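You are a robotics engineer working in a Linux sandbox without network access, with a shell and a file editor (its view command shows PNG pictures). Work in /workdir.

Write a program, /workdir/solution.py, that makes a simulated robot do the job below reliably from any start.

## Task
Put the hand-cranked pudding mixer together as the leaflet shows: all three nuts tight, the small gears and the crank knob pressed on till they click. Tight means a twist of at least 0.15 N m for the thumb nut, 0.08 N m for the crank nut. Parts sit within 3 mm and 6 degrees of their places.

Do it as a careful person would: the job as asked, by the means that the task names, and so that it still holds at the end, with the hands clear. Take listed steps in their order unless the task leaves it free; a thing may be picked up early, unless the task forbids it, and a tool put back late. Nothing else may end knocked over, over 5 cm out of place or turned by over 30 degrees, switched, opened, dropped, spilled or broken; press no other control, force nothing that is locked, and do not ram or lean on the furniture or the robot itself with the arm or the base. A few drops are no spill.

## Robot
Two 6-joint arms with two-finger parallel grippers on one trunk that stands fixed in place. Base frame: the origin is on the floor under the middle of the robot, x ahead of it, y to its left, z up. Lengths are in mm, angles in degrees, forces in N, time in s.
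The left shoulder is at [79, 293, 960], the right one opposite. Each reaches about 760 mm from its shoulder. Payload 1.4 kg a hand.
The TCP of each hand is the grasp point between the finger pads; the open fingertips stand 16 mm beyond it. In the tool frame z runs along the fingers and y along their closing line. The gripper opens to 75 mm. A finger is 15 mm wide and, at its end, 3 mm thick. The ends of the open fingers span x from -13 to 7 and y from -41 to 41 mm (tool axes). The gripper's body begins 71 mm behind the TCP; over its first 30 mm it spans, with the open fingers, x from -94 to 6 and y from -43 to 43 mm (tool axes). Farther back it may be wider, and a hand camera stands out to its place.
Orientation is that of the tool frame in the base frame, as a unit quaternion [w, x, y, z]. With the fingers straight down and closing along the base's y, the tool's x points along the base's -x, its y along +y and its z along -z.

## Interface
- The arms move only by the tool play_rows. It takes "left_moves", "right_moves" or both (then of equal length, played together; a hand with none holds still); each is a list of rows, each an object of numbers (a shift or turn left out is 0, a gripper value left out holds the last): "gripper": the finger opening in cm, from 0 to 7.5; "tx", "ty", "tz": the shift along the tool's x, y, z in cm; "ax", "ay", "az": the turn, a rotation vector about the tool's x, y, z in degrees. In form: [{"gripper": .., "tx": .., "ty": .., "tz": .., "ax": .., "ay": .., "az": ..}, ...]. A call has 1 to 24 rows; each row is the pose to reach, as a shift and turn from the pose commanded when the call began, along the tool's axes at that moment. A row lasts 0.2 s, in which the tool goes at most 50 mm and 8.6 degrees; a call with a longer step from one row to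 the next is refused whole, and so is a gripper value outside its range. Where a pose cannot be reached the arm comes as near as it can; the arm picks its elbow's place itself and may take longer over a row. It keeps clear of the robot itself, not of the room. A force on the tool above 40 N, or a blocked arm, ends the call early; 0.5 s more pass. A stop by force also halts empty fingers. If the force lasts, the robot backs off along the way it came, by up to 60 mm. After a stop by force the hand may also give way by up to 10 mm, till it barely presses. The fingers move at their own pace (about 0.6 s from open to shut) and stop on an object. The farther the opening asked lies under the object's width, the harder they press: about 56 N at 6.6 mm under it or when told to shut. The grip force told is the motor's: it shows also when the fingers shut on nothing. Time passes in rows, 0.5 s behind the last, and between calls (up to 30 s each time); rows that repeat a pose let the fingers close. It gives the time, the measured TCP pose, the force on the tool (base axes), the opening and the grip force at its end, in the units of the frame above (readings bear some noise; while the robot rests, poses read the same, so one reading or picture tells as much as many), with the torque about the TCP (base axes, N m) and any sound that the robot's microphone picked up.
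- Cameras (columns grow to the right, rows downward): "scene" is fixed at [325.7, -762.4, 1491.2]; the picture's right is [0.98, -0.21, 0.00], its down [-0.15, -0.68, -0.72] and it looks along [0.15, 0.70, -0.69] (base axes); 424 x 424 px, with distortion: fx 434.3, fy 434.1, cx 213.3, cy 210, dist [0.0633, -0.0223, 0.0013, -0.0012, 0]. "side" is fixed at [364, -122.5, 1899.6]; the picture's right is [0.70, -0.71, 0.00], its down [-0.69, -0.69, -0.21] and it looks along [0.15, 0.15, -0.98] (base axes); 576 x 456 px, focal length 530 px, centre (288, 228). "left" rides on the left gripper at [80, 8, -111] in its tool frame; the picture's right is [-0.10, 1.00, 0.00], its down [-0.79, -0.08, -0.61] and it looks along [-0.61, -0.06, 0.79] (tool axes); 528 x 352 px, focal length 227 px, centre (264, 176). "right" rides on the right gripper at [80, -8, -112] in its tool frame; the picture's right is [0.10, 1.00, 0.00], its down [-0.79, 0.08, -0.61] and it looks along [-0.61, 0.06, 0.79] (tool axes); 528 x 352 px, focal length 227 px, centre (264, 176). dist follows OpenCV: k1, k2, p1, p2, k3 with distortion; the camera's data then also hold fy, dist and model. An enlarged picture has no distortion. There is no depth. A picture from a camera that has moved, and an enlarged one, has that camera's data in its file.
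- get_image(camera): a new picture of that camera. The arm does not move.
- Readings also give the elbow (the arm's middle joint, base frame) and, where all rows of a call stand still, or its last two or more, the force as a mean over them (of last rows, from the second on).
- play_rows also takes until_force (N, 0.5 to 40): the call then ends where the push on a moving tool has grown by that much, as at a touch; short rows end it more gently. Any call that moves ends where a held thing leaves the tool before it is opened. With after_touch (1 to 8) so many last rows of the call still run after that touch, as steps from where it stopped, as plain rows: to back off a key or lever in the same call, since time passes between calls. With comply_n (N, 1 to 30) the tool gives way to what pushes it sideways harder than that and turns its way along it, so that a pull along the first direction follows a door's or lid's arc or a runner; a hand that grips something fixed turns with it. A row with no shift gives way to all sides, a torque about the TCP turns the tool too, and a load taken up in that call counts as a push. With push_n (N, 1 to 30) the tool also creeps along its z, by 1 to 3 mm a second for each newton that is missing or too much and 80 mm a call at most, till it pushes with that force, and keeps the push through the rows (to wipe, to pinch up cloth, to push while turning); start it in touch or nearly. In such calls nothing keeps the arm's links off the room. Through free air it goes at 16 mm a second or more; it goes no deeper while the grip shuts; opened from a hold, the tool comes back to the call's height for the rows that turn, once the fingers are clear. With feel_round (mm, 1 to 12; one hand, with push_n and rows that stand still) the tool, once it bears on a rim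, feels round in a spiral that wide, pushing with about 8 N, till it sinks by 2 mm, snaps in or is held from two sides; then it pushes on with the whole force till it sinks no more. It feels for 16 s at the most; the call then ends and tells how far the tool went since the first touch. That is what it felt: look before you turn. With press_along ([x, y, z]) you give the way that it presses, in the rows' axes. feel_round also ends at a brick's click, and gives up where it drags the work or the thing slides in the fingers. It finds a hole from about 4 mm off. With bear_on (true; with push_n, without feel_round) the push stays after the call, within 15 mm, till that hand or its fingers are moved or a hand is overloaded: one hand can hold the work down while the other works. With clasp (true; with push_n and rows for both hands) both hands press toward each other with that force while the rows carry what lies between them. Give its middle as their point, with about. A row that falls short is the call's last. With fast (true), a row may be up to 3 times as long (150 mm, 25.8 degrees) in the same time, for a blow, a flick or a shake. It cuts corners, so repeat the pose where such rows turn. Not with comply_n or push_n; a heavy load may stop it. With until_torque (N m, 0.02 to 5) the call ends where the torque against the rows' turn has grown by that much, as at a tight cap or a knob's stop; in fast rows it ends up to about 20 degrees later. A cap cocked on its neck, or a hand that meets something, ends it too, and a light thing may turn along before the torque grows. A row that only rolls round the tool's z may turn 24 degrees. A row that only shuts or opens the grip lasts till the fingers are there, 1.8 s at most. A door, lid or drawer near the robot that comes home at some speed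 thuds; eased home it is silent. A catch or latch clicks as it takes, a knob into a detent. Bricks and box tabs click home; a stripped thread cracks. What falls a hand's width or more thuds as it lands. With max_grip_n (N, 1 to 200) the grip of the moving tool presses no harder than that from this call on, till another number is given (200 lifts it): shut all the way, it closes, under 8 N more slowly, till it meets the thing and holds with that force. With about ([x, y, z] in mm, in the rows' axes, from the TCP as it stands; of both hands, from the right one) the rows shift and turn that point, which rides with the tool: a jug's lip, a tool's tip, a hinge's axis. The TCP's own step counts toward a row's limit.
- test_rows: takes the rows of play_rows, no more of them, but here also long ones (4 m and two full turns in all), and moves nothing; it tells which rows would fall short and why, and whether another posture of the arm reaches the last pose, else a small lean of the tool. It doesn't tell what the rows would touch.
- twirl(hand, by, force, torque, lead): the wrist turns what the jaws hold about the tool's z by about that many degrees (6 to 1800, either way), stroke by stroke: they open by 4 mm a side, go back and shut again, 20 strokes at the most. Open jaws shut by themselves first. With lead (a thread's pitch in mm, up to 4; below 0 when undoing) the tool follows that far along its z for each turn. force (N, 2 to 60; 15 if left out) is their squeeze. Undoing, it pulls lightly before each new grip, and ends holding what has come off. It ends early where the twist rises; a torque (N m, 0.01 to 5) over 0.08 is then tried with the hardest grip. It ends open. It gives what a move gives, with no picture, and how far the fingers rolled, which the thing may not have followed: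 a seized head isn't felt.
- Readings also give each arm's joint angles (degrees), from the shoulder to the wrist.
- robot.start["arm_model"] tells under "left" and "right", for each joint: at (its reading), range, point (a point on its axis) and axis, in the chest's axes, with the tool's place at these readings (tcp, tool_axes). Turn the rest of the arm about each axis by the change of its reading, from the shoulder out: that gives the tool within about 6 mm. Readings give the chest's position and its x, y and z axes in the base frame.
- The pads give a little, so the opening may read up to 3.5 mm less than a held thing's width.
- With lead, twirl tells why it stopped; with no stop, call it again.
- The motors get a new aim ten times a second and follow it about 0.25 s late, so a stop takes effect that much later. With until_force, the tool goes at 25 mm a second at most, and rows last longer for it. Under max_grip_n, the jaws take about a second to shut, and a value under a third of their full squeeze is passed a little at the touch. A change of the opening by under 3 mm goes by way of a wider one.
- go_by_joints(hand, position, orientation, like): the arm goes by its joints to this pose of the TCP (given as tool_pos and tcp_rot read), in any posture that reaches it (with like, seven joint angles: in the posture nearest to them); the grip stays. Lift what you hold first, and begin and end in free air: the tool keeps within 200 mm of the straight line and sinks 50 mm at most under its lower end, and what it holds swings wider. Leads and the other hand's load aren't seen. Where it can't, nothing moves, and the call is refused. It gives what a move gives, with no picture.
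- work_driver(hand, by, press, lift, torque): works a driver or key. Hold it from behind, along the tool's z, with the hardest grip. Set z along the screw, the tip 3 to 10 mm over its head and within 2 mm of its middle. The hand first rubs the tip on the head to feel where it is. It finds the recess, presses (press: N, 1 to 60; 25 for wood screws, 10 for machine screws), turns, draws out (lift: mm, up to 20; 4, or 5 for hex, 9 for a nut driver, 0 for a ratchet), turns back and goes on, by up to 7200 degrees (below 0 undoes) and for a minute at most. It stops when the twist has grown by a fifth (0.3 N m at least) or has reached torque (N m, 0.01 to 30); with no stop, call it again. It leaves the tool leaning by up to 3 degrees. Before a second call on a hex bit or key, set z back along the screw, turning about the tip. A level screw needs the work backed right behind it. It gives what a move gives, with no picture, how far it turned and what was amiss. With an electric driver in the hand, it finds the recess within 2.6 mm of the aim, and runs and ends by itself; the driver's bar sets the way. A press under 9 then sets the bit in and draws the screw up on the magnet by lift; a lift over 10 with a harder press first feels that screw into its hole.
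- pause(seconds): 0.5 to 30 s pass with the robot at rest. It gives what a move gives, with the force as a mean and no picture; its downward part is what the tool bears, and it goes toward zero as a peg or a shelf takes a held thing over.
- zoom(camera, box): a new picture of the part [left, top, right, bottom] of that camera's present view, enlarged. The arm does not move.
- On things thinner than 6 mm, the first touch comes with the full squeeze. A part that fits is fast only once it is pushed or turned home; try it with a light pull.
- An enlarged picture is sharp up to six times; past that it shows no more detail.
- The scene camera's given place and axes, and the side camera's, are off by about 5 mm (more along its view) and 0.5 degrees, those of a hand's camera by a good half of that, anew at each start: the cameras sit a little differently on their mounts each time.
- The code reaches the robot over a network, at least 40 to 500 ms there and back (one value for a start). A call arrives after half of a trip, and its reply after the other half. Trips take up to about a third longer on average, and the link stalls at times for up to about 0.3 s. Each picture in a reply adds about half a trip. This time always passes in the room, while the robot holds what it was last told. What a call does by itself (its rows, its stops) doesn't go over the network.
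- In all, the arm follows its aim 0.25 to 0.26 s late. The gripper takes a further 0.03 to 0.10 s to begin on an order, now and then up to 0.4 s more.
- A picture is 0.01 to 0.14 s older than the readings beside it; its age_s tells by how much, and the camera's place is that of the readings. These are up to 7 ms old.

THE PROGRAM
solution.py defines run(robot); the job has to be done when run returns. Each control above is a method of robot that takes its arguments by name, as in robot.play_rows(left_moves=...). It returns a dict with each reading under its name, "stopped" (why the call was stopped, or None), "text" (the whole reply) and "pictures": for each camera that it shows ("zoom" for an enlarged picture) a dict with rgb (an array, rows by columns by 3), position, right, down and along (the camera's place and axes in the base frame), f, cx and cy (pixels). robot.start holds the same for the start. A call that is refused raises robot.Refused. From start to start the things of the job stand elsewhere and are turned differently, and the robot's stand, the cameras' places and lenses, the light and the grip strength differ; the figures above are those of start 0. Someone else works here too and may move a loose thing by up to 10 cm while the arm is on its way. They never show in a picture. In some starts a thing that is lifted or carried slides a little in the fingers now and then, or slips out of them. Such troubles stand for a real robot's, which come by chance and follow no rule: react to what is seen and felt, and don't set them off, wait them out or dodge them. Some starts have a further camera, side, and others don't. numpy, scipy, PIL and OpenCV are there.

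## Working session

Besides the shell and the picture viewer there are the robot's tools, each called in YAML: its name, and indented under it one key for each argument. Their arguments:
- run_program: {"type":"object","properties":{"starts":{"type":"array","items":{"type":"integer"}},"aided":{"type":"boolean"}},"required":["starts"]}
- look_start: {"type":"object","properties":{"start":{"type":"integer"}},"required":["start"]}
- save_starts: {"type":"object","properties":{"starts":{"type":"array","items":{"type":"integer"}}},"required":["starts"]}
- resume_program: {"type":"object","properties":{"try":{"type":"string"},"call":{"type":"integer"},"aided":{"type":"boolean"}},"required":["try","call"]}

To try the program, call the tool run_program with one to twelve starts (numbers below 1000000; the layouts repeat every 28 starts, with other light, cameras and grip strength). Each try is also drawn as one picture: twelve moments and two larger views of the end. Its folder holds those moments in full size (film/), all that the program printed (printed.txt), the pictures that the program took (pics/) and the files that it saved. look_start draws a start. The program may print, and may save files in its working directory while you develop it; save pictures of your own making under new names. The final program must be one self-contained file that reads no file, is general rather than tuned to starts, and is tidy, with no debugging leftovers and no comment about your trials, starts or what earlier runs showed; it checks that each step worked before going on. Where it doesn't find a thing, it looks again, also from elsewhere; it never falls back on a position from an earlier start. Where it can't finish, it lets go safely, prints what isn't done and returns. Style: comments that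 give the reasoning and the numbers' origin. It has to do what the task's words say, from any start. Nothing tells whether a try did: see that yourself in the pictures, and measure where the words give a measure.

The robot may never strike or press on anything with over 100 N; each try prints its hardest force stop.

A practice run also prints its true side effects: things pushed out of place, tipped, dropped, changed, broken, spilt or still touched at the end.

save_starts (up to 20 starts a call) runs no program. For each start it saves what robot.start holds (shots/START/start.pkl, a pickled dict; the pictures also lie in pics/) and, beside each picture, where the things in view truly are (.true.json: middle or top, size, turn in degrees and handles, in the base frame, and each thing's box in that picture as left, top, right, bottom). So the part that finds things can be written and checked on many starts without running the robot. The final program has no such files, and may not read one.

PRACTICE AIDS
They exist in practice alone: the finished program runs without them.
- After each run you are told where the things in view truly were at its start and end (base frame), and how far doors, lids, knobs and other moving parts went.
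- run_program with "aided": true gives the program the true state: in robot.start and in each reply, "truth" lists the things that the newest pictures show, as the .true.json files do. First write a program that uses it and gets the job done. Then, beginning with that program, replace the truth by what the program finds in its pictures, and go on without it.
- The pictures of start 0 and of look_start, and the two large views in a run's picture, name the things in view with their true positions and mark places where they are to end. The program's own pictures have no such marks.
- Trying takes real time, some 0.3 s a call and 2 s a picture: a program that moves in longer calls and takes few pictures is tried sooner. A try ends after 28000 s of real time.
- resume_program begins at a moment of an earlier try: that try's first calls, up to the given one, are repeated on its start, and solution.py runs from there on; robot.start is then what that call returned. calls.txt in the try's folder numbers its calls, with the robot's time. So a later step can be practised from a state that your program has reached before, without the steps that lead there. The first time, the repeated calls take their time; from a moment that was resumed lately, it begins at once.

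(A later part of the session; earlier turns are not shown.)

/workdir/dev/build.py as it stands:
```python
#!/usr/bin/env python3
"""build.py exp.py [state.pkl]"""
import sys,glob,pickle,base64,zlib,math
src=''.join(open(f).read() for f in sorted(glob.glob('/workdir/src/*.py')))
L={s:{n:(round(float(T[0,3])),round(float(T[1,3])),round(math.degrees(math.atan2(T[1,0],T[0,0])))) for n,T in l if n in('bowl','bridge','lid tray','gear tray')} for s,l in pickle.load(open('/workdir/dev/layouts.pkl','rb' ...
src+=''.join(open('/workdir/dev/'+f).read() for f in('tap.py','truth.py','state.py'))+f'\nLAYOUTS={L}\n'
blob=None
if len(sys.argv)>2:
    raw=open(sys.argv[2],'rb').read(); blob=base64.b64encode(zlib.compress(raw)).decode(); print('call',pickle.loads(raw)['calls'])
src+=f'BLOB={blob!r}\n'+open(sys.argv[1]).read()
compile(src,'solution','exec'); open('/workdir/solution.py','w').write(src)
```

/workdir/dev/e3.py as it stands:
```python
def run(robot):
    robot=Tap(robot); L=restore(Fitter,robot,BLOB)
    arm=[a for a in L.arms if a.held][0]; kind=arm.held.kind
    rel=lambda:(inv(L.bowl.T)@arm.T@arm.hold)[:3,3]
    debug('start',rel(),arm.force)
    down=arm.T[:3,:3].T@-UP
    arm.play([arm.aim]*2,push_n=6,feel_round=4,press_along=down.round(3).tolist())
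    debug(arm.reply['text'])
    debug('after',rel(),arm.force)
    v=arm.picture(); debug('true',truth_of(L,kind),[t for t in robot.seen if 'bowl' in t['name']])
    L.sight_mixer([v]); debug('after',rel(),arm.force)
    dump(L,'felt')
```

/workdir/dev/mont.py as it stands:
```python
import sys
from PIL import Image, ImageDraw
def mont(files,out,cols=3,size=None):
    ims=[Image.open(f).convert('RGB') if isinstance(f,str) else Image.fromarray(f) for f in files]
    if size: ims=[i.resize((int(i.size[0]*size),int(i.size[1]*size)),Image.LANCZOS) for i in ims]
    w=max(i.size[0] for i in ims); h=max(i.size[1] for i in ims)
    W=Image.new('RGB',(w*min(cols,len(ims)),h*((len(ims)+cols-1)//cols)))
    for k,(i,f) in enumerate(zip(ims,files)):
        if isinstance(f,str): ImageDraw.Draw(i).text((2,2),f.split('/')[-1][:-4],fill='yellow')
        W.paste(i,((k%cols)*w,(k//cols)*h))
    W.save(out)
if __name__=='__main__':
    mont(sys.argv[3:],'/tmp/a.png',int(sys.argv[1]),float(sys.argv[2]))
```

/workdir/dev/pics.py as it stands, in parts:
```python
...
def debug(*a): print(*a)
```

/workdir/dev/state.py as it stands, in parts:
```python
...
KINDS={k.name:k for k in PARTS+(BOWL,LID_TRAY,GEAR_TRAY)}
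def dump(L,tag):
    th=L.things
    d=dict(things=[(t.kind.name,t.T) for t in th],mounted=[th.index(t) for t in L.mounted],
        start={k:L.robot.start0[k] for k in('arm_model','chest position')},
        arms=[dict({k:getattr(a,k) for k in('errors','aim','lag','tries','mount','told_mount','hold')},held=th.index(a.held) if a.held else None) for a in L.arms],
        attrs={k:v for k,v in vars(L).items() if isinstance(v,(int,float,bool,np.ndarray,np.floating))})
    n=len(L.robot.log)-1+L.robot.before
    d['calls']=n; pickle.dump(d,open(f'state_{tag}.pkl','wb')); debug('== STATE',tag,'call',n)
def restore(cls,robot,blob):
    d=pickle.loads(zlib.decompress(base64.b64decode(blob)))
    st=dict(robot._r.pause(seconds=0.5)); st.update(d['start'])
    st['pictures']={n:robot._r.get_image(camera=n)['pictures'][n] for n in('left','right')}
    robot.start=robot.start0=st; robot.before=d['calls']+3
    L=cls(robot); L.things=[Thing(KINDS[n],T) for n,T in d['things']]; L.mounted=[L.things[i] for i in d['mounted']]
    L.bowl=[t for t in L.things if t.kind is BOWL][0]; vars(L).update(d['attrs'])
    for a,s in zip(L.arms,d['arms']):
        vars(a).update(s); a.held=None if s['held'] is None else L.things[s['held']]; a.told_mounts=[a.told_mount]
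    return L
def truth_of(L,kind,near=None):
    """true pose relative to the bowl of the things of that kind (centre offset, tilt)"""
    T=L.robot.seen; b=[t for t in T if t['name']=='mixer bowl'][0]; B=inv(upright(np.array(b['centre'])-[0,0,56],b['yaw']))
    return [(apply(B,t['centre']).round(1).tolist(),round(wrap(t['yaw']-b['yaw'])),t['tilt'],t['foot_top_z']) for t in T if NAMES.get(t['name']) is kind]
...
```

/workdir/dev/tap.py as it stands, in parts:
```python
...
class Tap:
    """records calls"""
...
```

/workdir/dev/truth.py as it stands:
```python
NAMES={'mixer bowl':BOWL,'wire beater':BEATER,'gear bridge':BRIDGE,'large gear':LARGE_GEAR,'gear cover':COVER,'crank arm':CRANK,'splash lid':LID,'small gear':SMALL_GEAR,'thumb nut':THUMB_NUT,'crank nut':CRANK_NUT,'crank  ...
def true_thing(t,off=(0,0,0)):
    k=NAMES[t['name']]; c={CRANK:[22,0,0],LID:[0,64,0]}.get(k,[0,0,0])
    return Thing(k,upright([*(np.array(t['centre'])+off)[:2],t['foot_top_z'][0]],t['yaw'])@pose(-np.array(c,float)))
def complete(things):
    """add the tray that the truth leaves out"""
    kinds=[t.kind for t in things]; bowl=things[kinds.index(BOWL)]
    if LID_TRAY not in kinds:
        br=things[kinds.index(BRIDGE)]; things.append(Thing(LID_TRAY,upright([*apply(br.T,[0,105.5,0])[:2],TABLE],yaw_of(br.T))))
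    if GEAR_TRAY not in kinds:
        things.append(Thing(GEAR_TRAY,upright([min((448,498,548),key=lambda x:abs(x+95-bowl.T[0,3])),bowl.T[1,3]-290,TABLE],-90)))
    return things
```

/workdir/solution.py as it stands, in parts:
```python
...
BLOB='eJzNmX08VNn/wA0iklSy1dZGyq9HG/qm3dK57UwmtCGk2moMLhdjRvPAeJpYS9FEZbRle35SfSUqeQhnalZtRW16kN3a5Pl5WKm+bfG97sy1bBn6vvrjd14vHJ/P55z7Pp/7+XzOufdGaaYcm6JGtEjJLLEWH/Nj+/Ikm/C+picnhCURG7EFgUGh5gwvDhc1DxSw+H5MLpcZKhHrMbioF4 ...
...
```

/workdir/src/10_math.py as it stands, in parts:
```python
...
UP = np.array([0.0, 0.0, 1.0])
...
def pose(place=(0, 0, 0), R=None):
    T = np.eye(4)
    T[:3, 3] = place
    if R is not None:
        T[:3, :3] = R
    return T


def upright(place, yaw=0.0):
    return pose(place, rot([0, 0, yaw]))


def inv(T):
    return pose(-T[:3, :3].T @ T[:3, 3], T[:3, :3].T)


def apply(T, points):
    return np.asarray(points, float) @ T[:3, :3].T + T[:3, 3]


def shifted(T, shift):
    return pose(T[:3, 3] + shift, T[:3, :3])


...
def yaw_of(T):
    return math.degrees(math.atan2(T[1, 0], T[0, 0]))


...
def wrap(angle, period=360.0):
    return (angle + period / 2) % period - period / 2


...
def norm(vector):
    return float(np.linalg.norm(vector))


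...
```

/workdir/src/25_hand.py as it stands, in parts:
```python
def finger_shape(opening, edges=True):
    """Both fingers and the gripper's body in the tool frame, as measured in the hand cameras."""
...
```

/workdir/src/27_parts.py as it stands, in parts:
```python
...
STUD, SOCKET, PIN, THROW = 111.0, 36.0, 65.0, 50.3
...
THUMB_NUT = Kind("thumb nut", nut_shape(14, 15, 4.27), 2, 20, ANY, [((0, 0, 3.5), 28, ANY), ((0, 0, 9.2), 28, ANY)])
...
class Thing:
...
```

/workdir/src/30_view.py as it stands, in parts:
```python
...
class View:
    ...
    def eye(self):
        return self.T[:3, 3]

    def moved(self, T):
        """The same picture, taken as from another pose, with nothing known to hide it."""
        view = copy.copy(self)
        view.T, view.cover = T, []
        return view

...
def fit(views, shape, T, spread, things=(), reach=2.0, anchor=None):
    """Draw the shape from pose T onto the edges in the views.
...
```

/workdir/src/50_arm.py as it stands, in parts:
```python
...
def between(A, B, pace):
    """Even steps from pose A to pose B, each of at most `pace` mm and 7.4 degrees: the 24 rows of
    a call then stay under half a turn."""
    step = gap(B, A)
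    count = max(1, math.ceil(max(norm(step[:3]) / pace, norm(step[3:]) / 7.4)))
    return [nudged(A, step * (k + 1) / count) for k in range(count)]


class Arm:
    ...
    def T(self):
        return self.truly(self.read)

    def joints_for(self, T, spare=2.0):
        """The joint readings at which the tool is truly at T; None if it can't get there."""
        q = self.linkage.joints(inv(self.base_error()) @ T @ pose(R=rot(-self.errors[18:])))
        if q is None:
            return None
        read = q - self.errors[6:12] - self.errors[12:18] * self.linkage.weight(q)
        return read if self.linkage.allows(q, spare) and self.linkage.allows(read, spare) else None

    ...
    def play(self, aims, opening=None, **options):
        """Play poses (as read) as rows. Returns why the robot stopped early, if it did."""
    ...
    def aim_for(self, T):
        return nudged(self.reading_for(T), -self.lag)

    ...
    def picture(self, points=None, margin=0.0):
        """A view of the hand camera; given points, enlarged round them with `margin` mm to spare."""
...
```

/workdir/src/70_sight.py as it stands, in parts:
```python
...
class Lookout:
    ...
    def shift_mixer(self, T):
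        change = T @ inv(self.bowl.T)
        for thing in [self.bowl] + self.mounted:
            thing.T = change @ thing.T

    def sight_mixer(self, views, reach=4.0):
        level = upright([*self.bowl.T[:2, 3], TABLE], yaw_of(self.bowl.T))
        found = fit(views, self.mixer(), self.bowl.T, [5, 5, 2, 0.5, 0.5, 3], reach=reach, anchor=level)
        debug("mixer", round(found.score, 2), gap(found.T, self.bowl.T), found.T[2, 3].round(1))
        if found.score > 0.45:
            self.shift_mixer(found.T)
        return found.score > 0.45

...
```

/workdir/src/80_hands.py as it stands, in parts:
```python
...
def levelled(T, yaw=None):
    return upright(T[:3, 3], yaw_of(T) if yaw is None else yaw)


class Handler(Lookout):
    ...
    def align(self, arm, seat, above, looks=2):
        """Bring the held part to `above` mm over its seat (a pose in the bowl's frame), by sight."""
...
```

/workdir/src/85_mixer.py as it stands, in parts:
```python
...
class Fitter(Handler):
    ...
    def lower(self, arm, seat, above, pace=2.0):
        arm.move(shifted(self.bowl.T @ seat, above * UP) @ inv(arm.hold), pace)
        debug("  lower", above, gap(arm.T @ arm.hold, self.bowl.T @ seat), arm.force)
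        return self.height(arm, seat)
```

resume_program:
  try: "017_start2"
  call: 207
  aided: true

```text
start 2: the program ran to its end; ended at 336 s after 5 calls; force stops 0; side effects: hw nut1 is still touched; picture: runs/018_start2/film.png
truly, at the start (base frame, mm): mixer bowl middle [549.0, 99.0, 776.0], turned -90.0 degrees; wire beater middle [616.0, -82.0, 772.0], turned -59.0 degrees; wire beater middle [322.0, -326.0, 776.0], turned -131.0 degrees; gear bridge middle [382.0, 428.0, 751.0], turned -85.0 degrees; large gear middle [673.0, -215.0, 737.0], turned -26.0 degrees; gear cover middle [442.0, -217.0, 735.0], turned 117.0 degrees; crank arm middle [591.0, -408.0, 731.0], turned -11.0 degrees; splash lid middle [476.0, 469.0, 738.0], turned -85.0 degrees; splash lid middle [574.0, 477.0, 738.0], turned -85.0 degrees; small gear middle [280.0, -150.0, 728.0], turned 27.0 degrees; small gear middle [375.0, 66.0, 728.0], turned -178.0 degrees; thumb nut middle [570.0, -307.0, 731.0], turned -76.0 degrees; thumb nut middle [308.0, -41.0, 727.0], turned 119.0 degrees; crank nut middle [304.0, 227.0, 726.0], turned 118.0 degrees; crank knob middle [383.0, 146.0, 738.0], turned -130.0 degrees; grey gear tray middle [448.0, -196.0, 732.0], turned -90.0 degrees
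truly, at the end (base frame, mm): mixer bowl middle [425.0, 53.0, 776.0], turned -94.0 degrees; wire beater middle [428.0, 89.0, 779.0], turned -19.0 degrees; wire beater middle [422.0, 18.0, 779.0], turned -169.0 degrees; gear bridge middle [425.0, 53.0, 837.0], turned -94.0 degrees; large gear middle [673.0, -215.0, 737.0], turned -26.0 degrees; gear cover middle [442.0, -217.0, 735.0], turned 117.0 degrees; crank arm middle [591.0, -408.0, 731.0], turned -11.0 degrees; splash lid middle [476.0, 469.0, 738.0], turned -85.0 degrees; splash lid middle [574.0, 477.0, 738.0], turned -85.0 degrees; small gear middle [280.0, -150.0, 728.0], turned 27.0 degrees; small gear middle [428.0, 215.0, 728.0], turned -73.0 degrees; thumb nut middle [570.0, -307.0, 731.0], turned -76.0 degrees; thumb nut middle [431.0, 165.0, 839.0], turned -169.0 degrees; crank nut middle [304.0, 227.0, 726.0], turned 118.0 degrees; crank knob middle [450.0, 335.0, 742.0], turned -40.0 degrees; grey lid tray middle [487.0, 437.0, 726.0], turned -85.0 degrees
```

```bash
cd /workdir; cat runs/018*/debug.txt | cut -c1-450; python3 dev/build.py dev/e3.py runs/016_start7/state_beater0_stuck.pkl
```

```text
start [-110.61   -0.7   106.97] [ 1.2 -0.6  9.5]
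   >> 211 play_rows the left tool went since the first touch: [-0.6, 0.2, 0.0]
time: 335.8
left_tool_pos: [431.4, 164.4, 850.0]
left_tcp_rot: [-0.007, 0.151, 0.988, -0.001]
left_contact_force: [2.6, 0.0, 9.4]
left_mean force: [-0.01, 0.01, 7.38]
left_moment: [0.04, 0.02, -0.07]
left_grip_width: 26.7
left_grip_force: 57.2
left_joint angles: [19.7, 42.5, 0.0, 76.2, 62.0, 89.8, 2.3]
left_elbow: [247.0, 233.1, 1155.1]
right_tool_pos: [206.4, -499.3, 990.9]
right_tcp_rot: [0.006, 0.424, 0.905, -0.034]
right_contact_force: [0.0, -0.3, -0.5]
right_mean force: [0.09, -0.09, 0.03]
right_moment: [0.01, -0.01, -0.02]
right_grip_width: 21.6
right_grip_force: 0.0
right_joint angles: [-51.4, 2.0, 0.0, 99.8, 75.8, 93.2, -1.2]
right_elbow: [77.9, -323.2, 1223.8]
left joints allow a turn about the tool's z of: [120.0, -120.0]
the left tool went since the first touch: [-0.6, 0.2, 0.0]
chest position: [0.1, -0.1, 960.0]
chest axes: [[1.0, 0.0, 0.0001], [0.0, 1.0, 0.0001], [-0.0001, -0.0001, 1.0]]
after [-112.88   -0.46  107.28] [2.6 0.  9.4]
true [([349.0, 169.8, 11.0], 18, 0, [724.0, 739.0]), ([-112.1, -1.8, 119.0], -75, 1, [831.0, 847.0])] [{'name': 'mixer bowl', 'centre': [425.0, 53.0, 776.0], 'size': [252.0, 191.0, 112.0], 'yaw': -94.0, 'tilt': 0, 'foot_top_z': [720.0, 833.0]}]
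mixer 0.75 [ 1.68  2.49 -0.63 -0.04 -0.03  0.57] 720.7
after [-110.43   -0.93  108.56] [2.6 0.  9.4]
== STATE felt call 212
call 146
```

resume_program:
  try: "016_start7"
  call: 146
  aided: true

```text
start 7: the program ran to its end; ended at 269 s after 5 calls; force stops 0; side effects: hw beater0 is still touched; picture: runs/019_start7/film.png
truly, at the start (base frame, mm): mixer bowl middle [635.0, 46.0, 776.0], turned -94.0 degrees; wire beater middle [486.0, 67.0, 772.0], turned 109.0 degrees; wire beater middle [377.0, -150.0, 772.0], turned 33.0 degrees; gear bridge middle [457.0, 355.0, 751.0], turned -71.0 degrees; large gear middle [671.0, -325.0, 741.0], turned 98.0 degrees; gear cover middle [624.0, -172.0, 735.0], turned -143.0 degrees; crank arm middle [582.0, -310.0, 735.0], turned 162.0 degrees; splash lid middle [539.0, 416.0, 738.0], turned -71.0 degrees; splash lid middle [632.0, 448.0, 738.0], turned -71.0 degrees; small gear middle [487.0, 173.0, 728.0], turned -45.0 degrees; small gear middle [498.0, -76.0, 728.0], turned 35.0 degrees; thumb nut middle [417.0, 22.0, 727.0], turned 65.0 degrees; thumb nut middle [475.0, -473.0, 727.0], turned 166.0 degrees; crank nut middle [416.0, 157.0, 726.0], turned -26.0 degrees; crank knob middle [429.0, -66.0, 738.0], turned 17.0 degrees; grey gear tray middle [548.0, -246.0, 732.0], turned -90.0 degrees
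truly, at the end (base frame, mm): mixer bowl middle [409.0, 56.0, 776.0], turned -94.0 degrees; wire beater middle [409.0, 17.0, 799.0], turned -154.0 degrees; wire beater middle [377.0, -150.0, 772.0], turned 33.0 degrees; gear bridge middle [457.0, 355.0, 751.0], turned -71.0 degrees; large gear middle [671.0, -325.0, 741.0], turned 98.0 degrees; gear cover middle [624.0, -172.0, 735.0], turned -143.0 degrees; crank arm middle [582.0, -310.0, 735.0], turned 162.0 degrees; splash lid middle [539.0, 416.0, 738.0], turned -71.0 degrees; splash lid middle [632.0, 448.0, 738.0], turned -71.0 degrees; small gear middle [487.0, 173.0, 728.0], turned -45.0 degrees; small gear middle [498.0, -76.0, 728.0], turned 35.0 degrees; thumb nut middle [541.0, 282.0, 731.0], turned 170.0 degrees; thumb nut middle [475.0, -473.0, 727.0], turned 166.0 degrees; crank nut middle [401.0, 221.0, 726.0], turned -41.0 degrees; crank knob middle [429.0, -66.0, 738.0], turned 17.0 degrees; grey gear tray middle [548.0, -246.0, 732.0], turned -90.0 degrees
```

```bash
cd /workdir; cat runs/019*/debug.txt | cut -c1-450 | grep -v '^left\|^right\|^chest'
```

```text
start [36.81  0.29 24.77] [1.8 2.6 8.7]
   >> 150 play_rows the right tool went since the first touch: [0.4, -0.4, 0.0]
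time: 268.4
the right tool went since the first touch: [0.4, -0.4, 0.0]
after [37.48  1.36 25.08] [1.6 3.7 7.6]
true [([38.9, 2.7, 79.0], -60, 0, [747.0, 851.0]), ([207.7, -17.6, 52.0], 127, 0, [720.0, 824.0])] [{'name': 'mixer bowl', 'centre': [409.0, 56.0, 776.0], 'size': [252.0, 191.0, 112.0], 'yaw': -94.0, 'tilt': 0, 'foot_top_z': [720.0, 832.0]}]
mixer 0.71 [-0.21 -0.3  -0.98 -0.04  0.02  0.04] 719.9
after [38.28  2.51 25.92] [1.6 3.7 7.6]
== STATE felt call 151
```

```bash
cd /workdir; cat > dev/e3.py <<'EOF'
def run(robot):
    robot=Tap(robot); L=restore(Fitter,robot,BLOB)
    arm=[a for a in L.arms if a.held][0]; kind=arm.held.kind
    rel=lambda:(inv(L.bowl.T)@arm.T@arm.hold)[:3,3]
    v=arm.picture(apply(arm.T@arm.hold,arm.held.shape.corners),8); vv=v.moved(arm.mount); fing=[(finger_shape(arm.opening+1.6,False),np.eye(4))]
    H=shifted(arm.hold,[1.8,.5,-2.7])
    best=max((fit([vv],kind.shape,H@upright([0,0,0],y),[4,4,4,2,2,5],fing,1.5) for y in range(0,20,4)),key=lambda f:f.score)
    debug(best.score,best.T[:3,3]); arm.hold=best.T
    seat=levelled(inv(L.bowl.T)@arm.T@arm.hold); seat[:3,3]=[-STUD,0,98]
    for k in range(3):
        L.align(arm,seat,18,1)
        for h in(12,8,5):
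            L.lower(arm,seat,h); v=arm.picture(); L.sight_mixer([v]); debug('  rel',rel(),'true',truth_of(L,THUMB_NUT)[-1])
        dump(L,f'nut_on{k}')
EOF
python3 dev/build.py dev/e3.py runs/017_start2/state_nut_aligned.pkl
```

```text
call 199
```

resume_program:
  try: "017_start2"
  call: 199
  aided: true

```text
start 2: the program ran to its end; ended at 344 s after 37 calls; force stops 0; side effects: hw nut1 is still touched; picture: runs/020_start2/film.png
truly, at the start (base frame, mm): mixer bowl middle [549.0, 99.0, 776.0], turned -90.0 degrees; wire beater middle [616.0, -82.0, 772.0], turned -59.0 degrees; wire beater middle [322.0, -326.0, 776.0], turned -131.0 degrees; gear bridge middle [382.0, 428.0, 751.0], turned -85.0 degrees; large gear middle [673.0, -215.0, 737.0], turned -26.0 degrees; gear cover middle [442.0, -217.0, 735.0], turned 117.0 degrees; crank arm middle [591.0, -408.0, 731.0], turned -11.0 degrees; splash lid middle [476.0, 469.0, 738.0], turned -85.0 degrees; splash lid middle [574.0, 477.0, 738.0], turned -85.0 degrees; small gear middle [280.0, -150.0, 728.0], turned 27.0 degrees; small gear middle [375.0, 66.0, 728.0], turned -178.0 degrees; thumb nut middle [570.0, -307.0, 731.0], turned -76.0 degrees; thumb nut middle [308.0, -41.0, 727.0], turned 119.0 degrees; crank nut middle [304.0, 227.0, 726.0], turned 118.0 degrees; crank knob middle [383.0, 146.0, 738.0], turned -130.0 degrees; grey gear tray middle [448.0, -196.0, 732.0], turned -90.0 degrees
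truly, at the end (base frame, mm): mixer bowl middle [430.0, 68.0, 776.0], turned -95.0 degrees; wire beater middle [432.0, 104.0, 779.0], turned -19.0 degrees; wire beater middle [427.0, 32.0, 779.0], turned -169.0 degrees; gear bridge middle [430.0, 67.0, 837.0], turned -94.0 degrees; large gear middle [673.0, -215.0, 737.0], turned -26.0 degrees; gear cover middle [442.0, -217.0, 735.0], turned 117.0 degrees; crank arm middle [591.0, -408.0, 731.0], turned -11.0 degrees; splash lid middle [476.0, 469.0, 738.0], turned -85.0 degrees; splash lid middle [574.0, 477.0, 738.0], turned -85.0 degrees; small gear middle [280.0, -150.0, 728.0], turned 27.0 degrees; small gear middle [428.0, 215.0, 728.0], turned -73.0 degrees; thumb nut middle [570.0, -307.0, 731.0], turned -76.0 degrees; thumb nut middle [438.0, 178.0, 833.0], turned -169.0 degrees; crank nut middle [304.0, 227.0, 726.0], turned 118.0 degrees; crank knob middle [450.0, 335.0, 742.0], turned -40.0 degrees; grey lid tray middle [487.0, 437.0, 726.0], turned -85.0 degrees
```

```bash
cd /workdir; cat runs/020*/debug.txt | cut -c1-250
```

```text
0.646534957866907 [ 0.65 -0.11 19.38]
held 0.57 [-0.    0.1  -0.   -0.46  0.01 -0.25] 26.7
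mixer 0.73 [ 0.37  0.14  0.42 -0.06 -0.05  0.09] 721.7
align [-1.75  1.23 -1.3   0.89  0.17  0.14] [-0.24  0.59  1.24 -0.04 -0.04 -0.29]
align [-0.38  0.85 -1.4   0.2   0.14  0.15] [-0.32  0.78  0.88  0.01 -0.01 -0.25]
  lower 12 [-0.24  0.45 12.3   0.18  0.03  0.04] [-3.7  1.8 -0.5]
mixer 0.76 [-0.37 -0.42 -0.12  0.15  0.02  0.05] 721.6
  rel [-112.16    0.14  111.16] true ([-112.4, -0.8, 119.0], -74, 0, [832.0, 847.0])
  lower 8 [ 0.72  0.04  8.35  0.04  0.   -0.02] [-2.8  1.1  0.7]
mixer 0.76 [ 0.07 -0.25 -0.22 -0.01 -0.01 -0.02] 721.4
  rel [-111.37    0.6   107.24] true ([-111.4, -0.7, 115.0], -74, 0, [828.0, 843.0])
  lower 5 [ 0.42 -0.06  6.38 -0.06  0.03  0.  ] [1.7 0.8 3.5]
mixer 0.75 [-0.17  0.31 -0.05  0.05  0.01 -0.15] 721.3
  rel [-110.94    0.33  104.97] true ([-111.4, -0.7, 113.0], -74, 0, [825.0, 840.0])
== STATE nut_on0 call 214
held 0.65 [ 0.04  0.01 -0.06  0.03  0.03 -0.02] 26.7
mixer 0.57 [ 2.42  6.6   0.17 -0.05  0.11 -0.16] 721.5
align [-2.22 -6.44  0.4   0.18 -0.16  0.29] [ 0.04  1.06  0.89  0.11 -0.03 -0.2 ]
align [ 0.66 -0.12  1.35  0.11 -0.17  0.44] [ 0.21  1.01  1.23  0.14 -0.07 -0.09]
  lower 12 [-0.73 -0.6  12.96  0.11 -0.18  0.33] [0.1 1.2 0.2]
mixer 0.76 [-0.12  0.54 -0.06 -0.05  0.01  0.02] 721.4
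  rel [-110.05   -0.46  111.63] true ([-110.4, -0.6, 120.0], -74, 0, [832.0, 847.0])
  lower 8 [-0.25 -0.4   9.34  0.25 -0.31  0.31] [-1.8  0.6  1.6]
mixer 0.77 [ 0.31  0.5  -0.21  0.08 -0.07  0.08] 721.2
  rel [-110.35    0.08  106.97] true ([-111.4, 0.3, 115.0], -74, 1, [827.0, 843.0])
  lower 5 [-0.47 -0.68  6.36 -0.15 -0.08  0.35] [0.8 0.7 2. ]
mixer 0.75 [-0.83 -0.24  0.19  0.01  0.05  0.12] 721.4
  rel [-110.81    0.31  104.87] true ([-110.4, -0.6, 113.0], -74, 0, [825.0, 840.0])
== STATE nut_on1 call 225
held 0.64 [ 0.02 -0.01 -0.03  0.13  0.16 -0.01] 26.7
mixer 0.58 [3.16 6.57 0.46 0.08 0.04 0.15] 721.9
align [-3.69 -5.31 -0.44 -0.01  0.11  0.01] [-0.09  1.42  0.66  0.24 -0.05 -0.06]
align [-0.46  0.6   1.02 -0.1   0.02  0.1 ] [-0.19  1.57  0.92  0.21 -0.04 -0.04]
  lower 12 [-1.26  0.31 12.42 -0.1   0.02  0.1 ] [ 0.8 -0.7  0.9]
mixer 0.75 [-0.08  0.53 -0.18 -0.05 -0.17  0.03] 721.7
  rel [-110.89   -0.8   111.05] true ([-110.2, -2.6, 119.0], -74, 0, [832.0, 847.0])
  lower 8 [-0.3  -0.31  8.49 -0.07  0.08  0.07] [0.8 0.1 0.7]
mixer 0.75 [-0.15 -0.   -0.1  -0.01 -0.01 -0.03] 721.6
  rel [-110.67   -0.14  106.84] true ([-110.3, -1.6, 115.0], -74, 0, [828.0, 843.0])
  lower 5 [ 0.26 -0.45  6.21 -0.15  0.22  0.1 ] [-2.7  2.3  0.8]
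mixer 0.74 [-0.07  0.05 -0.17  0.11  0.07  0.11] 721.4
  rel [-110.83    0.32  104.58] true ([-110.3, -1.6, 113.0], -74, 0, [826.0, 841.0])
== STATE nut_on2 call 236
```

```bash
cd /workdir; cat > dev/e3.py <<'EOF'
def run(robot):
    robot=Tap(robot); L=restore(Fitter,robot,BLOB)
    arm=[a for a in L.arms if a.held][0]; kind=arm.held.kind; nut=arm.held
    hold=arm.hold; N=arm.T@hold
    axis=upright(apply(L.bowl.T,[-STUD,0,104.5]),yaw_of(N))
    tool=lambda ang,z:shifted(axis,z*UP)@upright([0,0,0],ang)@inv(hold)
    ok=[a for a in range(-180,181,10) if arm.joints_for(tool(a,0),4) is not None]; debug(ok)
    M=lambda:np.array(arm.reply[arm.name+'_moment'])
    def sweep(a,b,z0,z1,opening=None,**o):
        n=math.ceil(abs(b-a)/7); aims=[arm.aim]
        for k in range(1,n+1): aims+=between(aims[-1],arm.aim_for(tool(a+(b-a)*k/n,z0+(z1-z0)*k/n)),20)
        return arm.play(aims[1:],opening,**o)
    def report(tag):
        f,m=arm.force,M(); v=arm.picture(); L.sight_mixer([v]); b=[t for t in robot.seen if 'bowl' in t['name']][0]
        debug(tag,'F',f,'M',m,'rel',(inv(L.bowl.T)@arm.T@hold)[:3,3],'w',arm.opening,'true',truth_of(L,THUMB_NUT)[-1],b['centre'],b['yaw'])
    z=0; a=0
    for stroke in range(5):
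        for b in ([-45,-90] if stroke==0 else [45,0,-45,-90]):
            sweep(a,b,z-1.5,z-1.5); a=b; report(f's{stroke} {b}')
        z=(inv(axis)@arm.T@hold)[2,3]; 
        axis=upright([*apply(L.bowl.T,[-STUD,0,0])[:2],axis[2,3]],yaw_of(axis))
        arm.held=None; arm.play([arm.aim]*2,38); sweep(-90,90,z,z); a=90; report('back'); dump(L,f'back{stroke}'); arm.play([arm.aim]*2,0,max_grip_n=20); arm.held=nut
EOF
python3 dev/build.py dev/e3.py runs/020_start2/state_nut_on0.pkl
```

```text
call 214
```

resume_program:
  try: "020_start2"
  call: 214
  aided: true

```text
start 2: the program ran to its end; ended at 422 s after 64 calls; force stops 0; side effects: hw nut1 is still touched; picture: runs/021_start2/film.png
truly, at the start (base frame, mm): mixer bowl middle [549.0, 99.0, 776.0], turned -90.0 degrees; wire beater middle [616.0, -82.0, 772.0], turned -59.0 degrees; wire beater middle [322.0, -326.0, 776.0], turned -131.0 degrees; gear bridge middle [382.0, 428.0, 751.0], turned -85.0 degrees; large gear middle [673.0, -215.0, 737.0], turned -26.0 degrees; gear cover middle [442.0, -217.0, 735.0], turned 117.0 degrees; crank arm middle [591.0, -408.0, 731.0], turned -11.0 degrees; splash lid middle [476.0, 469.0, 738.0], turned -85.0 degrees; splash lid middle [574.0, 477.0, 738.0], turned -85.0 degrees; small gear middle [280.0, -150.0, 728.0], turned 27.0 degrees; small gear middle [375.0, 66.0, 728.0], turned -178.0 degrees; thumb nut middle [570.0, -307.0, 731.0], turned -76.0 degrees; thumb nut middle [308.0, -41.0, 727.0], turned 119.0 degrees; crank nut middle [304.0, 227.0, 726.0], turned 118.0 degrees; crank knob middle [383.0, 146.0, 738.0], turned -130.0 degrees; grey gear tray middle [448.0, -196.0, 732.0], turned -90.0 degrees
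truly, at the end (base frame, mm): mixer bowl middle [426.0, 56.0, 776.0], turned -94.0 degrees; wire beater middle [428.0, 92.0, 779.0], turned -18.0 degrees; wire beater middle [424.0, 20.0, 779.0], turned -168.0 degrees; gear bridge middle [426.0, 56.0, 837.0], turned -94.0 degrees; large gear middle [673.0, -215.0, 737.0], turned -26.0 degrees; gear cover middle [442.0, -217.0, 735.0], turned 117.0 degrees; crank arm middle [591.0, -408.0, 731.0], turned -11.0 degrees; splash lid middle [476.0, 469.0, 738.0], turned -85.0 degrees; splash lid middle [574.0, 477.0, 738.0], turned -85.0 degrees; small gear middle [280.0, -150.0, 728.0], turned 27.0 degrees; small gear middle [428.0, 215.0, 728.0], turned -73.0 degrees; thumb nut middle [570.0, -307.0, 731.0], turned -76.0 degrees; thumb nut middle [433.0, 167.0, 830.0], turned 115.0 degrees; crank nut middle [304.0, 227.0, 726.0], turned 118.0 degrees; crank knob middle [450.0, 335.0, 742.0], turned -40.0 degrees; grey lid tray middle [487.0, 437.0, 726.0], turned -85.0 degrees
```

```bash
cd /workdir; cat runs/021*/debug.txt | cut -c1-250 | grep -v ^mixer
```

```text
[-120, -110, -100, -90, -80, -70, -60, -50, -40, -30, -20, -10, 0, 10, 20, 30, 40, 50, 60, 70, 80, 90, 100, 110]
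s0 -45 F [-4.3  5.1  1. ] M [-0.26 -0.15  0.05] rel [-111.02    0.55  104.18] w 26.7 true ([-111.4, 1.2, 113.0], -120, 0, [825.0, 840.0]) [425.0, 54.0, 776.0] -94.0
s0 -90 F [ 2.8 -0.3  4.6] M [-0.23  0.02  0.04] rel [-110.94    0.32  103.83] w 26.7 true ([-111.4, 1.2, 113.0], -164, 0, [825.0, 840.0]) [425.0, 54.0, 776.0] -94.0
back F [ 3.6 -0.6 -0.4] M [ 0.01  0.01 -0.02] rel [-109.78   -0.83  102.69] w 37.7 true ([-111.4, 1.2, 113.0], -164, 0, [825.0, 840.0]) [425.0, 54.0, 776.0] -94.0
== STATE back0 call 225
s1 45 F [-1.8  0.2  2.8] M [0.13 0.1  0.04] rel [-110.45   -0.52  103.88] w 27.1 true ([-111.3, 0.2, 112.0], 152, 0, [825.0, 840.0]) [426.0, 54.0, 776.0] -94.0
s1 0 F [-4.1  2.1  0.8] M [-0.1   0.    0.05] rel [-111.15   -0.72  103.81] w 27.1 true ([-111.3, 0.2, 112.0], 107, 0, [825.0, 840.0]) [426.0, 54.0, 776.0] -94.0
s1 -45 F [3.  0.  2.7] M [-0.08  0.03  0.04] rel [-111.94   -0.01  103.  ] w 27.1 true ([-111.3, 0.2, 112.0], 63, 0, [825.0, 840.0]) [426.0, 54.0, 776.0] -94.0
s1 -90 F [ 3.3 -1.9  1.6] M [0.09 0.11 0.02] rel [-112.02    0.63  102.7 ] w 27.1 true ([-111.3, 0.2, 112.0], 18, 0, [824.0, 840.0]) [426.0, 54.0, 776.0] -94.0
back F [ 3.1 -0.8 -0.1] M [0.02 0.05 0.01] rel [-110.18   -0.8   101.24] w 38.1 true ([-111.3, 0.2, 112.0], 18, 0, [825.0, 840.0]) [426.0, 54.0, 776.0] -94.0
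== STATE back1 call 238
s2 45 F [-3.8  0.5  0.2] M [0.03 0.15 0.07] rel [-110.18   -0.86  103.62] w 27.1 true ([-111.4, -0.7, 112.0], -24, 0, [824.0, 839.0]) [426.0, 54.0, 776.0] -95.0
s2 0 F [-1.1  0.3  1.4] M [0.   0.02 0.01] rel [-111.28   -1.07  103.42] w 26.9 true ([-111.4, -0.7, 112.0], -69, 0, [824.0, 839.0]) [426.0, 54.0, 776.0] -95.0
s2 -45 F [-3.9  1.8 -0.2] M [ 0.03 -0.02  0.04] rel [-112.34   -0.17  102.51] w 26.9 true ([-111.4, -0.7, 112.0], -114, 0, [824.0, 839.0]) [426.0, 54.0, 776.0] -95.0
s2 -90 F [ 2.  -0.9  2.2] M [-0.07  0.12  0.05] rel [-112.38    0.71  101.57] w 26.9 true ([-111.4, -0.7, 111.0], -158, 0, [824.0, 839.0]) [426.0, 54.0, 776.0] -95.0
back F [-0.2  0.2 -1.4] M [ 0.01 -0.03 -0.01] rel [-111.21    0.13   98.03] w 38.0 true ([-111.4, -0.7, 111.0], -158, 0, [824.0, 839.0]) [426.0, 54.0, 776.0] -95.0
== STATE back2 call 251
s3 45 F [-4.2 -0.2 -0.2] M [0.11 0.08 0.02] rel [-110.87    0.43   96.8 ] w 26.9 true ([-110.4, -0.6, 111.0], 158, 0, [824.0, 839.0]) [426.0, 55.0, 776.0] -95.0
s3 0 F [0.3 0.5 1.1] M [-0.03  0.05  0.03] rel [-111.33    1.84   85.35] w 26.9 true ([-110.4, -0.6, 111.0], 114, 0, [824.0, 839.0]) [426.0, 55.0, 776.0] -95.0
s3 -45 F [-3.4  1.4  0.4] M [-0.03 -0.06  0.08] rel [-119.45    4.11   73.43] w 26.8 true ([-110.4, -0.6, 111.0], 70, 0, [823.0, 839.0]) [426.0, 55.0, 776.0] -95.0
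s3 -90 F [ 3.3 -0.9 -0.2] M [-0.03 -0.04  0.01] rel [-119.7     5.52   73.57] w 26.8 true ([-110.4, -0.6, 111.0], 25, 0, [823.0, 838.0]) [426.0, 55.0, 776.0] -95.0
back F [ 4.1 -1.3 -1.6] M [-0.01  0.    0.02] rel [-116.85   -0.07   72.36] w 37.8 true ([-110.4, -0.6, 111.0], 25, 0, [823.0, 838.0]) [426.0, 55.0, 776.0] -95.0
== STATE back3 call 264
s4 45 F [ 4.5 -0.2  2.9] M [0.04 0.1  0.05] rel [-117.4     0.85   72.87] w 26.7 true ([-111.3, 0.2, 111.0], -18, 0, [823.0, 838.0]) [426.0, 55.0, 776.0] -94.0
s4 0 F [-4.7  1.8 -0.1] M [-0.04 -0.11  0.  ] rel [-119.24    1.33   73.02] w 26.7 true ([-111.4, 1.2, 111.0], -62, 0, [823.0, 838.0]) [426.0, 55.0, 776.0] -94.0
s4 -45 F [1.1 0.3 0.6] M [-0.02  0.05  0.04] rel [-121.06    2.76   72.74] w 26.7 true ([-111.4, 1.2, 110.0], -107, 0, [823.0, 838.0]) [426.0, 55.0, 776.0] -94.0
s4 -90 F [3.5 0.4 2.2] M [-0.11  0.1   0.02] rel [-121.47    5.16   72.54] w 26.7 true ([-111.4, 1.2, 110.0], -152, 0, [823.0, 838.0]) [426.0, 55.0, 776.0] -94.0
back F [ 3.1 -0.4 -0.2] M [0.   0.02 0.  ] rel [-117.47   -0.54   71.55] w 37.7 true ([-111.4, 1.2, 110.0], -152, 0, [823.0, 838.0]) [426.0, 55.0, 776.0] -94.0
== STATE back4 call 277
```

```bash
cd /workdir; cat runs/021*/debug.txt | grep ^mixer; ls runs/021_start2/pics | grep png | tr '\n' ' '; python3 dev/mont.py 3 0.95 $(ls runs/021_start2/pics/*left.png | sed -n 10,15p)
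```

```text
mixer 0.81 [ 1.1   1.74  0.09  0.2  -0.09  0.6 ] 721.4
mixer 0.8 [ 0.07 -0.12  0.4  -0.11  0.31 -0.22] 721.8
mixer 0.66 [ 0.84 -0.29  0.01  0.23 -0.17  0.38] 721.8
mixer 0.78 [-1.41 -0.15 -0.99 -0.2   0.2  -0.33] 720.8
mixer 0.76 [ 0.39  0.21  0.21 -0.09 -0.28 -0.12] 721.0
mixer 0.8 [ 0.69  0.63  0.48  0.15 -0.14  0.09] 721.5
mixer 0.79 [ 0.08 -0.14  0.83 -0.12  0.35 -0.08] 722.4
mixer 0.66 [ 0.81 -0.66 -0.39  0.18 -0.1   0.34] 722.0
mixer 0.78 [-1.64 -0.01 -0.85 -0.12  0.18 -0.38] 721.1
mixer 0.75 [ 0.22 -0.06  0.05 -0.12 -0.29 -0.07] 721.2
mixer 0.8 [ 0.46  0.85  0.69  0.15 -0.06  0.07] 721.9
mixer 0.79 [ 0.28  0.29  0.5   0.02  0.3  -0.19] 722.4
mixer 0.7 [-0.24 -1.46  0.87  0.16  0.03  0.25] 723.2
mixer 0.74 [-0.9   1.27  0.66 -0.43  0.16 -0.07] 723.9
mixer 0.68 [-1.34  1.44  4.36  1.05  0.23 -0.01] 728.2
mixer 0.51 [-2.99 -3.5  -3.65  1.12  0.36 -0.62] 724.6
mixer 0.2 [ 3.52 -2.94 -0.69 -2.01 -1.24  0.47] 723.9
mixer 0.0 [ 0.  0.  0. -0.  0.  0.] 724.6
mixer 0.23 [ 4.55 -1.52 -3.43 -1.06 -0.52  1.19] 721.2
mixer 0.18 [ 4.82  0.17 -5.54 -1.48 -0.27 -1.33] 719.1
mixer 0.11 [ 1.92  0.37  1.73 -1.62 -0.58 -0.07] 726.3
mixer 0.2 [ 3.5  -3.91 -2.39 -2.03 -1.    1.08] 722.2
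mixer 0.0 [ 0.  0.  0. -0.  0.  0.] 724.6
254_left.png 256_left.png 257_right.png 260_left.png 262_left.png 266_left.png 269_left.png 272_left.png 274_left.png 276_left.png 280_left.png 283_left.png 286_left.png 288_left.png 290_left.png 294_left.png 297_left.png 300_left.png 302_left.png 304_left.png 308_left.png 311_left.png 313_left.png 316_left.png 318_left.png 322_left.png 
```

View /tmp/a.png

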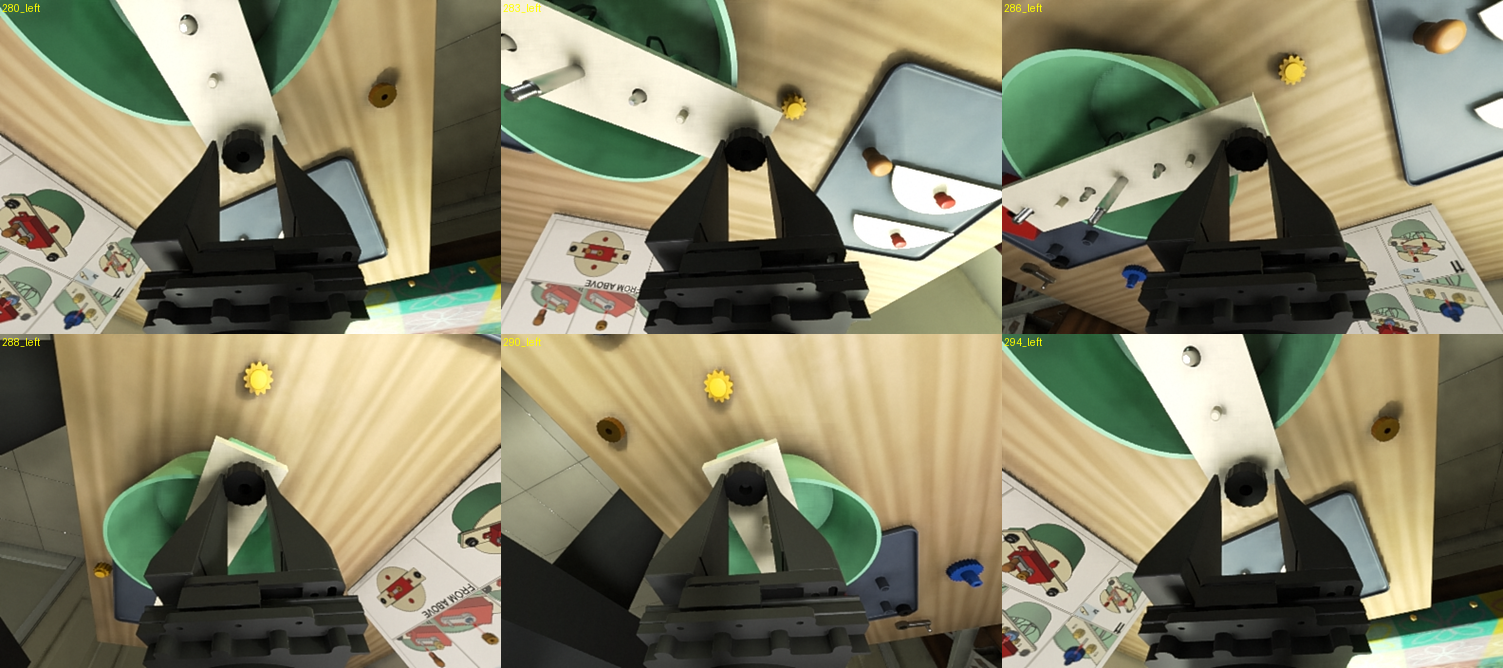

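```bash
cd /workdir; python3 - <<'EOF'
p='src/70_sight.py'; s=open(p).read()
s=s.replace('''        change = T @ inv(self.bowl.T)
        for thing in [self.bowl] + self.mounted:
            thing.T = change @ thing.T
''','''        for thing in self.mounted:
            thing.T = T @ inv(self.bowl.T) @ thing.T
        self.bowl.T = T
''')
open(p,'w').write(s)
p='dev/state.py'; s=open(p).read()
s=s.replace("L=cls(robot); L.things=[Thing(KINDS[n],T) for","L=cls(robot); L.things=[Thing(KINDS[n],pose(T[:3,3],Rotation.from_matrix(T[:3,:3]).as_matrix())) for")
open(p,'w').write(s)
EOF
cat > dev/e3.py <<'EOF'
def run(robot):
    robot=Tap(robot); L=restore(Fitter,robot,BLOB)
    arm=L.arms[0]; nut=min([t for t in L.things if t.kind is THUMB_NUT],key=lambda t:norm(t.T[:3,3]-[302,-35,720]))
    hold=arm.hold; N=arm.T@hold
    L.sight_mixer([arm.picture()])
    axis=upright(apply(L.bowl.T,[-STUD,0,104.5]),yaw_of(N)-90)
    tool=lambda ang,z:shifted(axis,z*UP)@upright([0,0,0],ang)@inv(hold)
    M=lambda:np.array(arm.reply[arm.name+'_moment'])
    def sweep(a,b,z0,z1,opening=None,**o):
        n=math.ceil(abs(b-a)/7); aims=[arm.aim]
        for k in range(1,n+1): aims+=between(aims[-1],arm.aim_for(tool(a+(b-a)*k/n,z0+(z1-z0)*k/n)),20)
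        return arm.play(aims[1:],opening,**o)
    def report(tag):
        f,m=arm.force,M(); v=arm.picture(); L.sight_mixer([v]); b=[t for t in robot.seen if 'bowl' in t['name']][0]
        debug(tag,'F',f,'M',m,'rel',(inv(L.bowl.T)@arm.T@hold)[:3,3],'w',arm.opening,'true',truth_of(L,THUMB_NUT)[-1],b['centre'],b['yaw'])
    z=-1
    for stroke in range(14):
        arm.play([arm.aim]*2,0,max_grip_n=20); arm.held=nut; arm.hold=hold
        stop=sweep(90,-100,z-1,z-1.6,until_torque=0.1); z-=.65
        a=wrap(yaw_of(arm.T@hold)-yaw_of(axis)); report(f's{stroke} {stop} {a:.0f}')
        if stop:
            dump(L,'seated'); break
        axis=upright([*apply(L.bowl.T,[-STUD,0,0])[:2],axis[2,3]],yaw_of(axis))
        arm.held=None; arm.play([arm.aim]*2,38); sweep(a,90,z,z)
        if stroke>6: dump(L,f'back{stroke}')
EOF
python3 dev/build.py dev/e3.py runs/021_start2/state_back1.pkl
```

```text
call 238
```

resume_program:
  try: "021_start2"
  call: 238
  aided: true

```text
start 2: the program ran to its end; ended at 553 s after 77 calls; force stops 0; side effects: hw nut1 is still touched; picture: runs/022_start2/film.png
truly, at the start (base frame, mm): mixer bowl middle [549.0, 99.0, 776.0], turned -90.0 degrees; wire beater middle [616.0, -82.0, 772.0], turned -59.0 degrees; wire beater middle [322.0, -326.0, 776.0], turned -131.0 degrees; gear bridge middle [382.0, 428.0, 751.0], turned -85.0 degrees; large gear middle [673.0, -215.0, 737.0], turned -26.0 degrees; gear cover middle [442.0, -217.0, 735.0], turned 117.0 degrees; crank arm middle [591.0, -408.0, 731.0], turned -11.0 degrees; splash lid middle [476.0, 469.0, 738.0], turned -85.0 degrees; splash lid middle [574.0, 477.0, 738.0], turned -85.0 degrees; small gear middle [280.0, -150.0, 728.0],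 turned 27.0 degrees; small gear middle [375.0, 66.0, 728.0], turned -178.0 degrees; thumb nut middle [570.0, -307.0, 731.0], turned -76.0 degrees; thumb nut middle [308.0, -41.0, 727.0], turned 119.0 degrees; crank nut middle [304.0, 227.0, 726.0], turned 118.0 degrees; crank knob middle [383.0, 146.0, 738.0], turned -130.0 degrees; grey gear tray middle [448.0, -196.0, 732.0], turned -90.0 degrees
truly, at the end (base frame, mm): mixer bowl middle [431.0, 57.0, 776.0], turned -100.0 degrees; wire beater middle [437.0, 93.0, 779.0], turned -24.0 degrees; wire beater middle [425.0, 22.0, 779.0], turned -174.0 degrees; gear bridge middle [431.0, 57.0, 837.0], turned -99.0 degrees; large gear middle [673.0, -215.0, 737.0], turned -26.0 degrees; gear cover middle [442.0, -217.0, 735.0], turned 117.0 degrees; crank arm middle [591.0, -408.0, 731.0], turned -11.0 degrees; splash lid middle [476.0, 469.0, 738.0], turned -85.0 degrees; splash lid middle [574.0, 477.0, 738.0], turned -85.0 degrees; small gear middle [280.0, -150.0, 728.0], turned 27.0 degrees; small gear middle [428.0, 215.0, 728.0], turned -73.0 degrees; thumb nut middle [570.0, -307.0, 731.0], turned -76.0 degrees; thumb nut middle [450.0, 167.0, 825.0], turned 179.0 degrees; crank nut middle [304.0, 227.0, 726.0], turned 118.0 degrees; crank knob middle [450.0, 335.0, 742.0], turned -40.0 degrees; grey lid tray middle [487.0, 437.0, 726.0], turned -85.0 degrees
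```

```bash
cd /workdir; cat runs/022*/debug.txt | cut -c1-250 | grep -v ^mixer
```

```text
s0 None -99 F [ 3.6 -1.3  2.1] M [-0.05  0.15  0.02] rel [-112.41    0.76  102.39] w 26.9 true ([-110.5, 0.4, 111.0], -168, 0, [824.0, 839.0]) [427.0, 55.0, 776.0] -95.0
s1 None -99 F [-1.8  2.8 -0.4] M [-0.09 -0.11  0.05] rel [-112.88    0.99  102.44] w 27.1 true ([-110.5, -0.6, 111.0], 4, 0, [823.0, 838.0]) [427.0, 55.0, 776.0] -96.0
s2 None -99 F [1.8 0.2 0.4] M [-0.03 -0.08  0.02] rel [-113.34    1.37  100.87] w 26.7 true ([-110.8, -0.5, 110.0], 175, 0, [823.0, 838.0]) [428.0, 55.0, 776.0] -97.0
s3 None -99 F [-1.3  0.7  2.7] M [-0.04 -0.17  0.03] rel [-113.06    0.89  100.99] w 26.7 true ([-110.8, -0.5, 109.0], -10, 0, [822.0, 837.0]) [428.0, 55.0, 776.0] -97.0
s4 None -99 F [ 3.1 -1.7  0.2] M [-0.1  -0.13  0.02] rel [-112.02    0.52   99.33] w 27.1 true ([-110.9, 0.5, 109.0], 163, 0, [821.0, 836.0]) [429.0, 55.0, 776.0] -97.0
s5 None -99 F [ 1.6 -0.1 -0.2] M [ 0.03  0.11 -0.01] rel [-112.02    0.73   98.56] w 27.1 true ([-111.0, -0.5, 108.0], -26, 0, [821.0, 836.0]) [429.0, 56.0, 776.0] -98.0
s6 None -99 F [-3.9  0.3 -0.2] M [ 0.08 -0.13  0.03] rel [-111.49    0.54   96.79] w 26.7 true ([-110.2, 0.7, 108.0], 144, 0, [821.0, 836.0]) [430.0, 57.0, 776.0] -98.0
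s7 None -99 F [ 4.5 -1.3  3.1] M [0.02 0.17 0.01] rel [-111.9     0.54   98.44] w 26.8 true ([-111.2, 0.5, 107.0], -42, 0, [819.0, 834.0]) [430.0, 57.0, 776.0] -98.0
== STATE back7 call 298
s8 None -99 F [ 2.8 -0.6  1.7] M [-0.13 -0.09  0.05] rel [-111.79    0.4    97.61] w 27.1 true ([-111.3, -0.4, 106.0], 131, 0, [819.0, 834.0]) [430.0, 57.0, 776.0] -99.0
== STATE back8 call 305
s9 None -100 F [ 4.1 -1.3  3.3] M [0.02 0.16 0.06] rel [-111.86    0.32   96.37] w 26.8 true ([-111.5, 0.6, 105.0], -60, 0, [818.0, 833.0]) [431.0, 57.0, 776.0] -99.0
== STATE back9 call 312
   >> 314 play_rows stopped in row 5 (left hand): the torque grew by the amount asked; the commanded pose is now the measured one
s10 stopped in row 5 (left hand): the torque grew by the amount asked; the commanded pose is now the measured one 67 F [ 4.2 -0.4  1.6] M [-0.07 -0.09 -0.06] rel [-111.29    0.48   96.52] w 26.6 true ([-111.6, -0.4, 105.0], -81, 0, [818.0, 833.0]) [4
== STATE seated call 315
```

```bash
cd /workdir; cat > dev/e3.py <<'EOF'
def run(robot):
    robot=Tap(robot); L=restore(Fitter,robot,BLOB)
    arm=L.arms[0]; hold=arm.hold; N=arm.T@hold
    L.sight_mixer([arm.picture()])
    axis=upright([*apply(L.bowl.T,[-STUD,0,0])[:2],N[2,3]],yaw_of(N))
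    tool=lambda ang,z:shifted(axis,z*UP)@upright([0,0,0],ang)@inv(hold)
    M=lambda:np.array(arm.reply[arm.name+'_moment'])
    def report(tag):
        f,m=arm.force,M(); v=arm.picture(); L.sight_mixer([v]); b=[t for t in robot.seen if 'bowl' in t['name']][0]
        n=[t for t in robot.seen if t['name']=='thumb nut' and t['centre'][2]>800][0]
        debug(tag,'hand',round(wrap(yaw_of(arm.T@hold)-yaw_of(axis)),1),'F',f,'M',m,'w',arm.opening,'nut',n['yaw'],n['centre'],'bowl',b['centre'],b['yaw'],round(yaw_of(L.bowl.T),1))
    for a in range(-3,-61,-3):
        arm.play([arm.aim_for(tool(a,-1))]*2); report(a)
    arm.play([arm.aim]*2,38); report('open'); dump(L,'tight')
EOF
python3 dev/build.py dev/e3.py runs/022_start2/state_seated.pkl
```

```text
call 315
```

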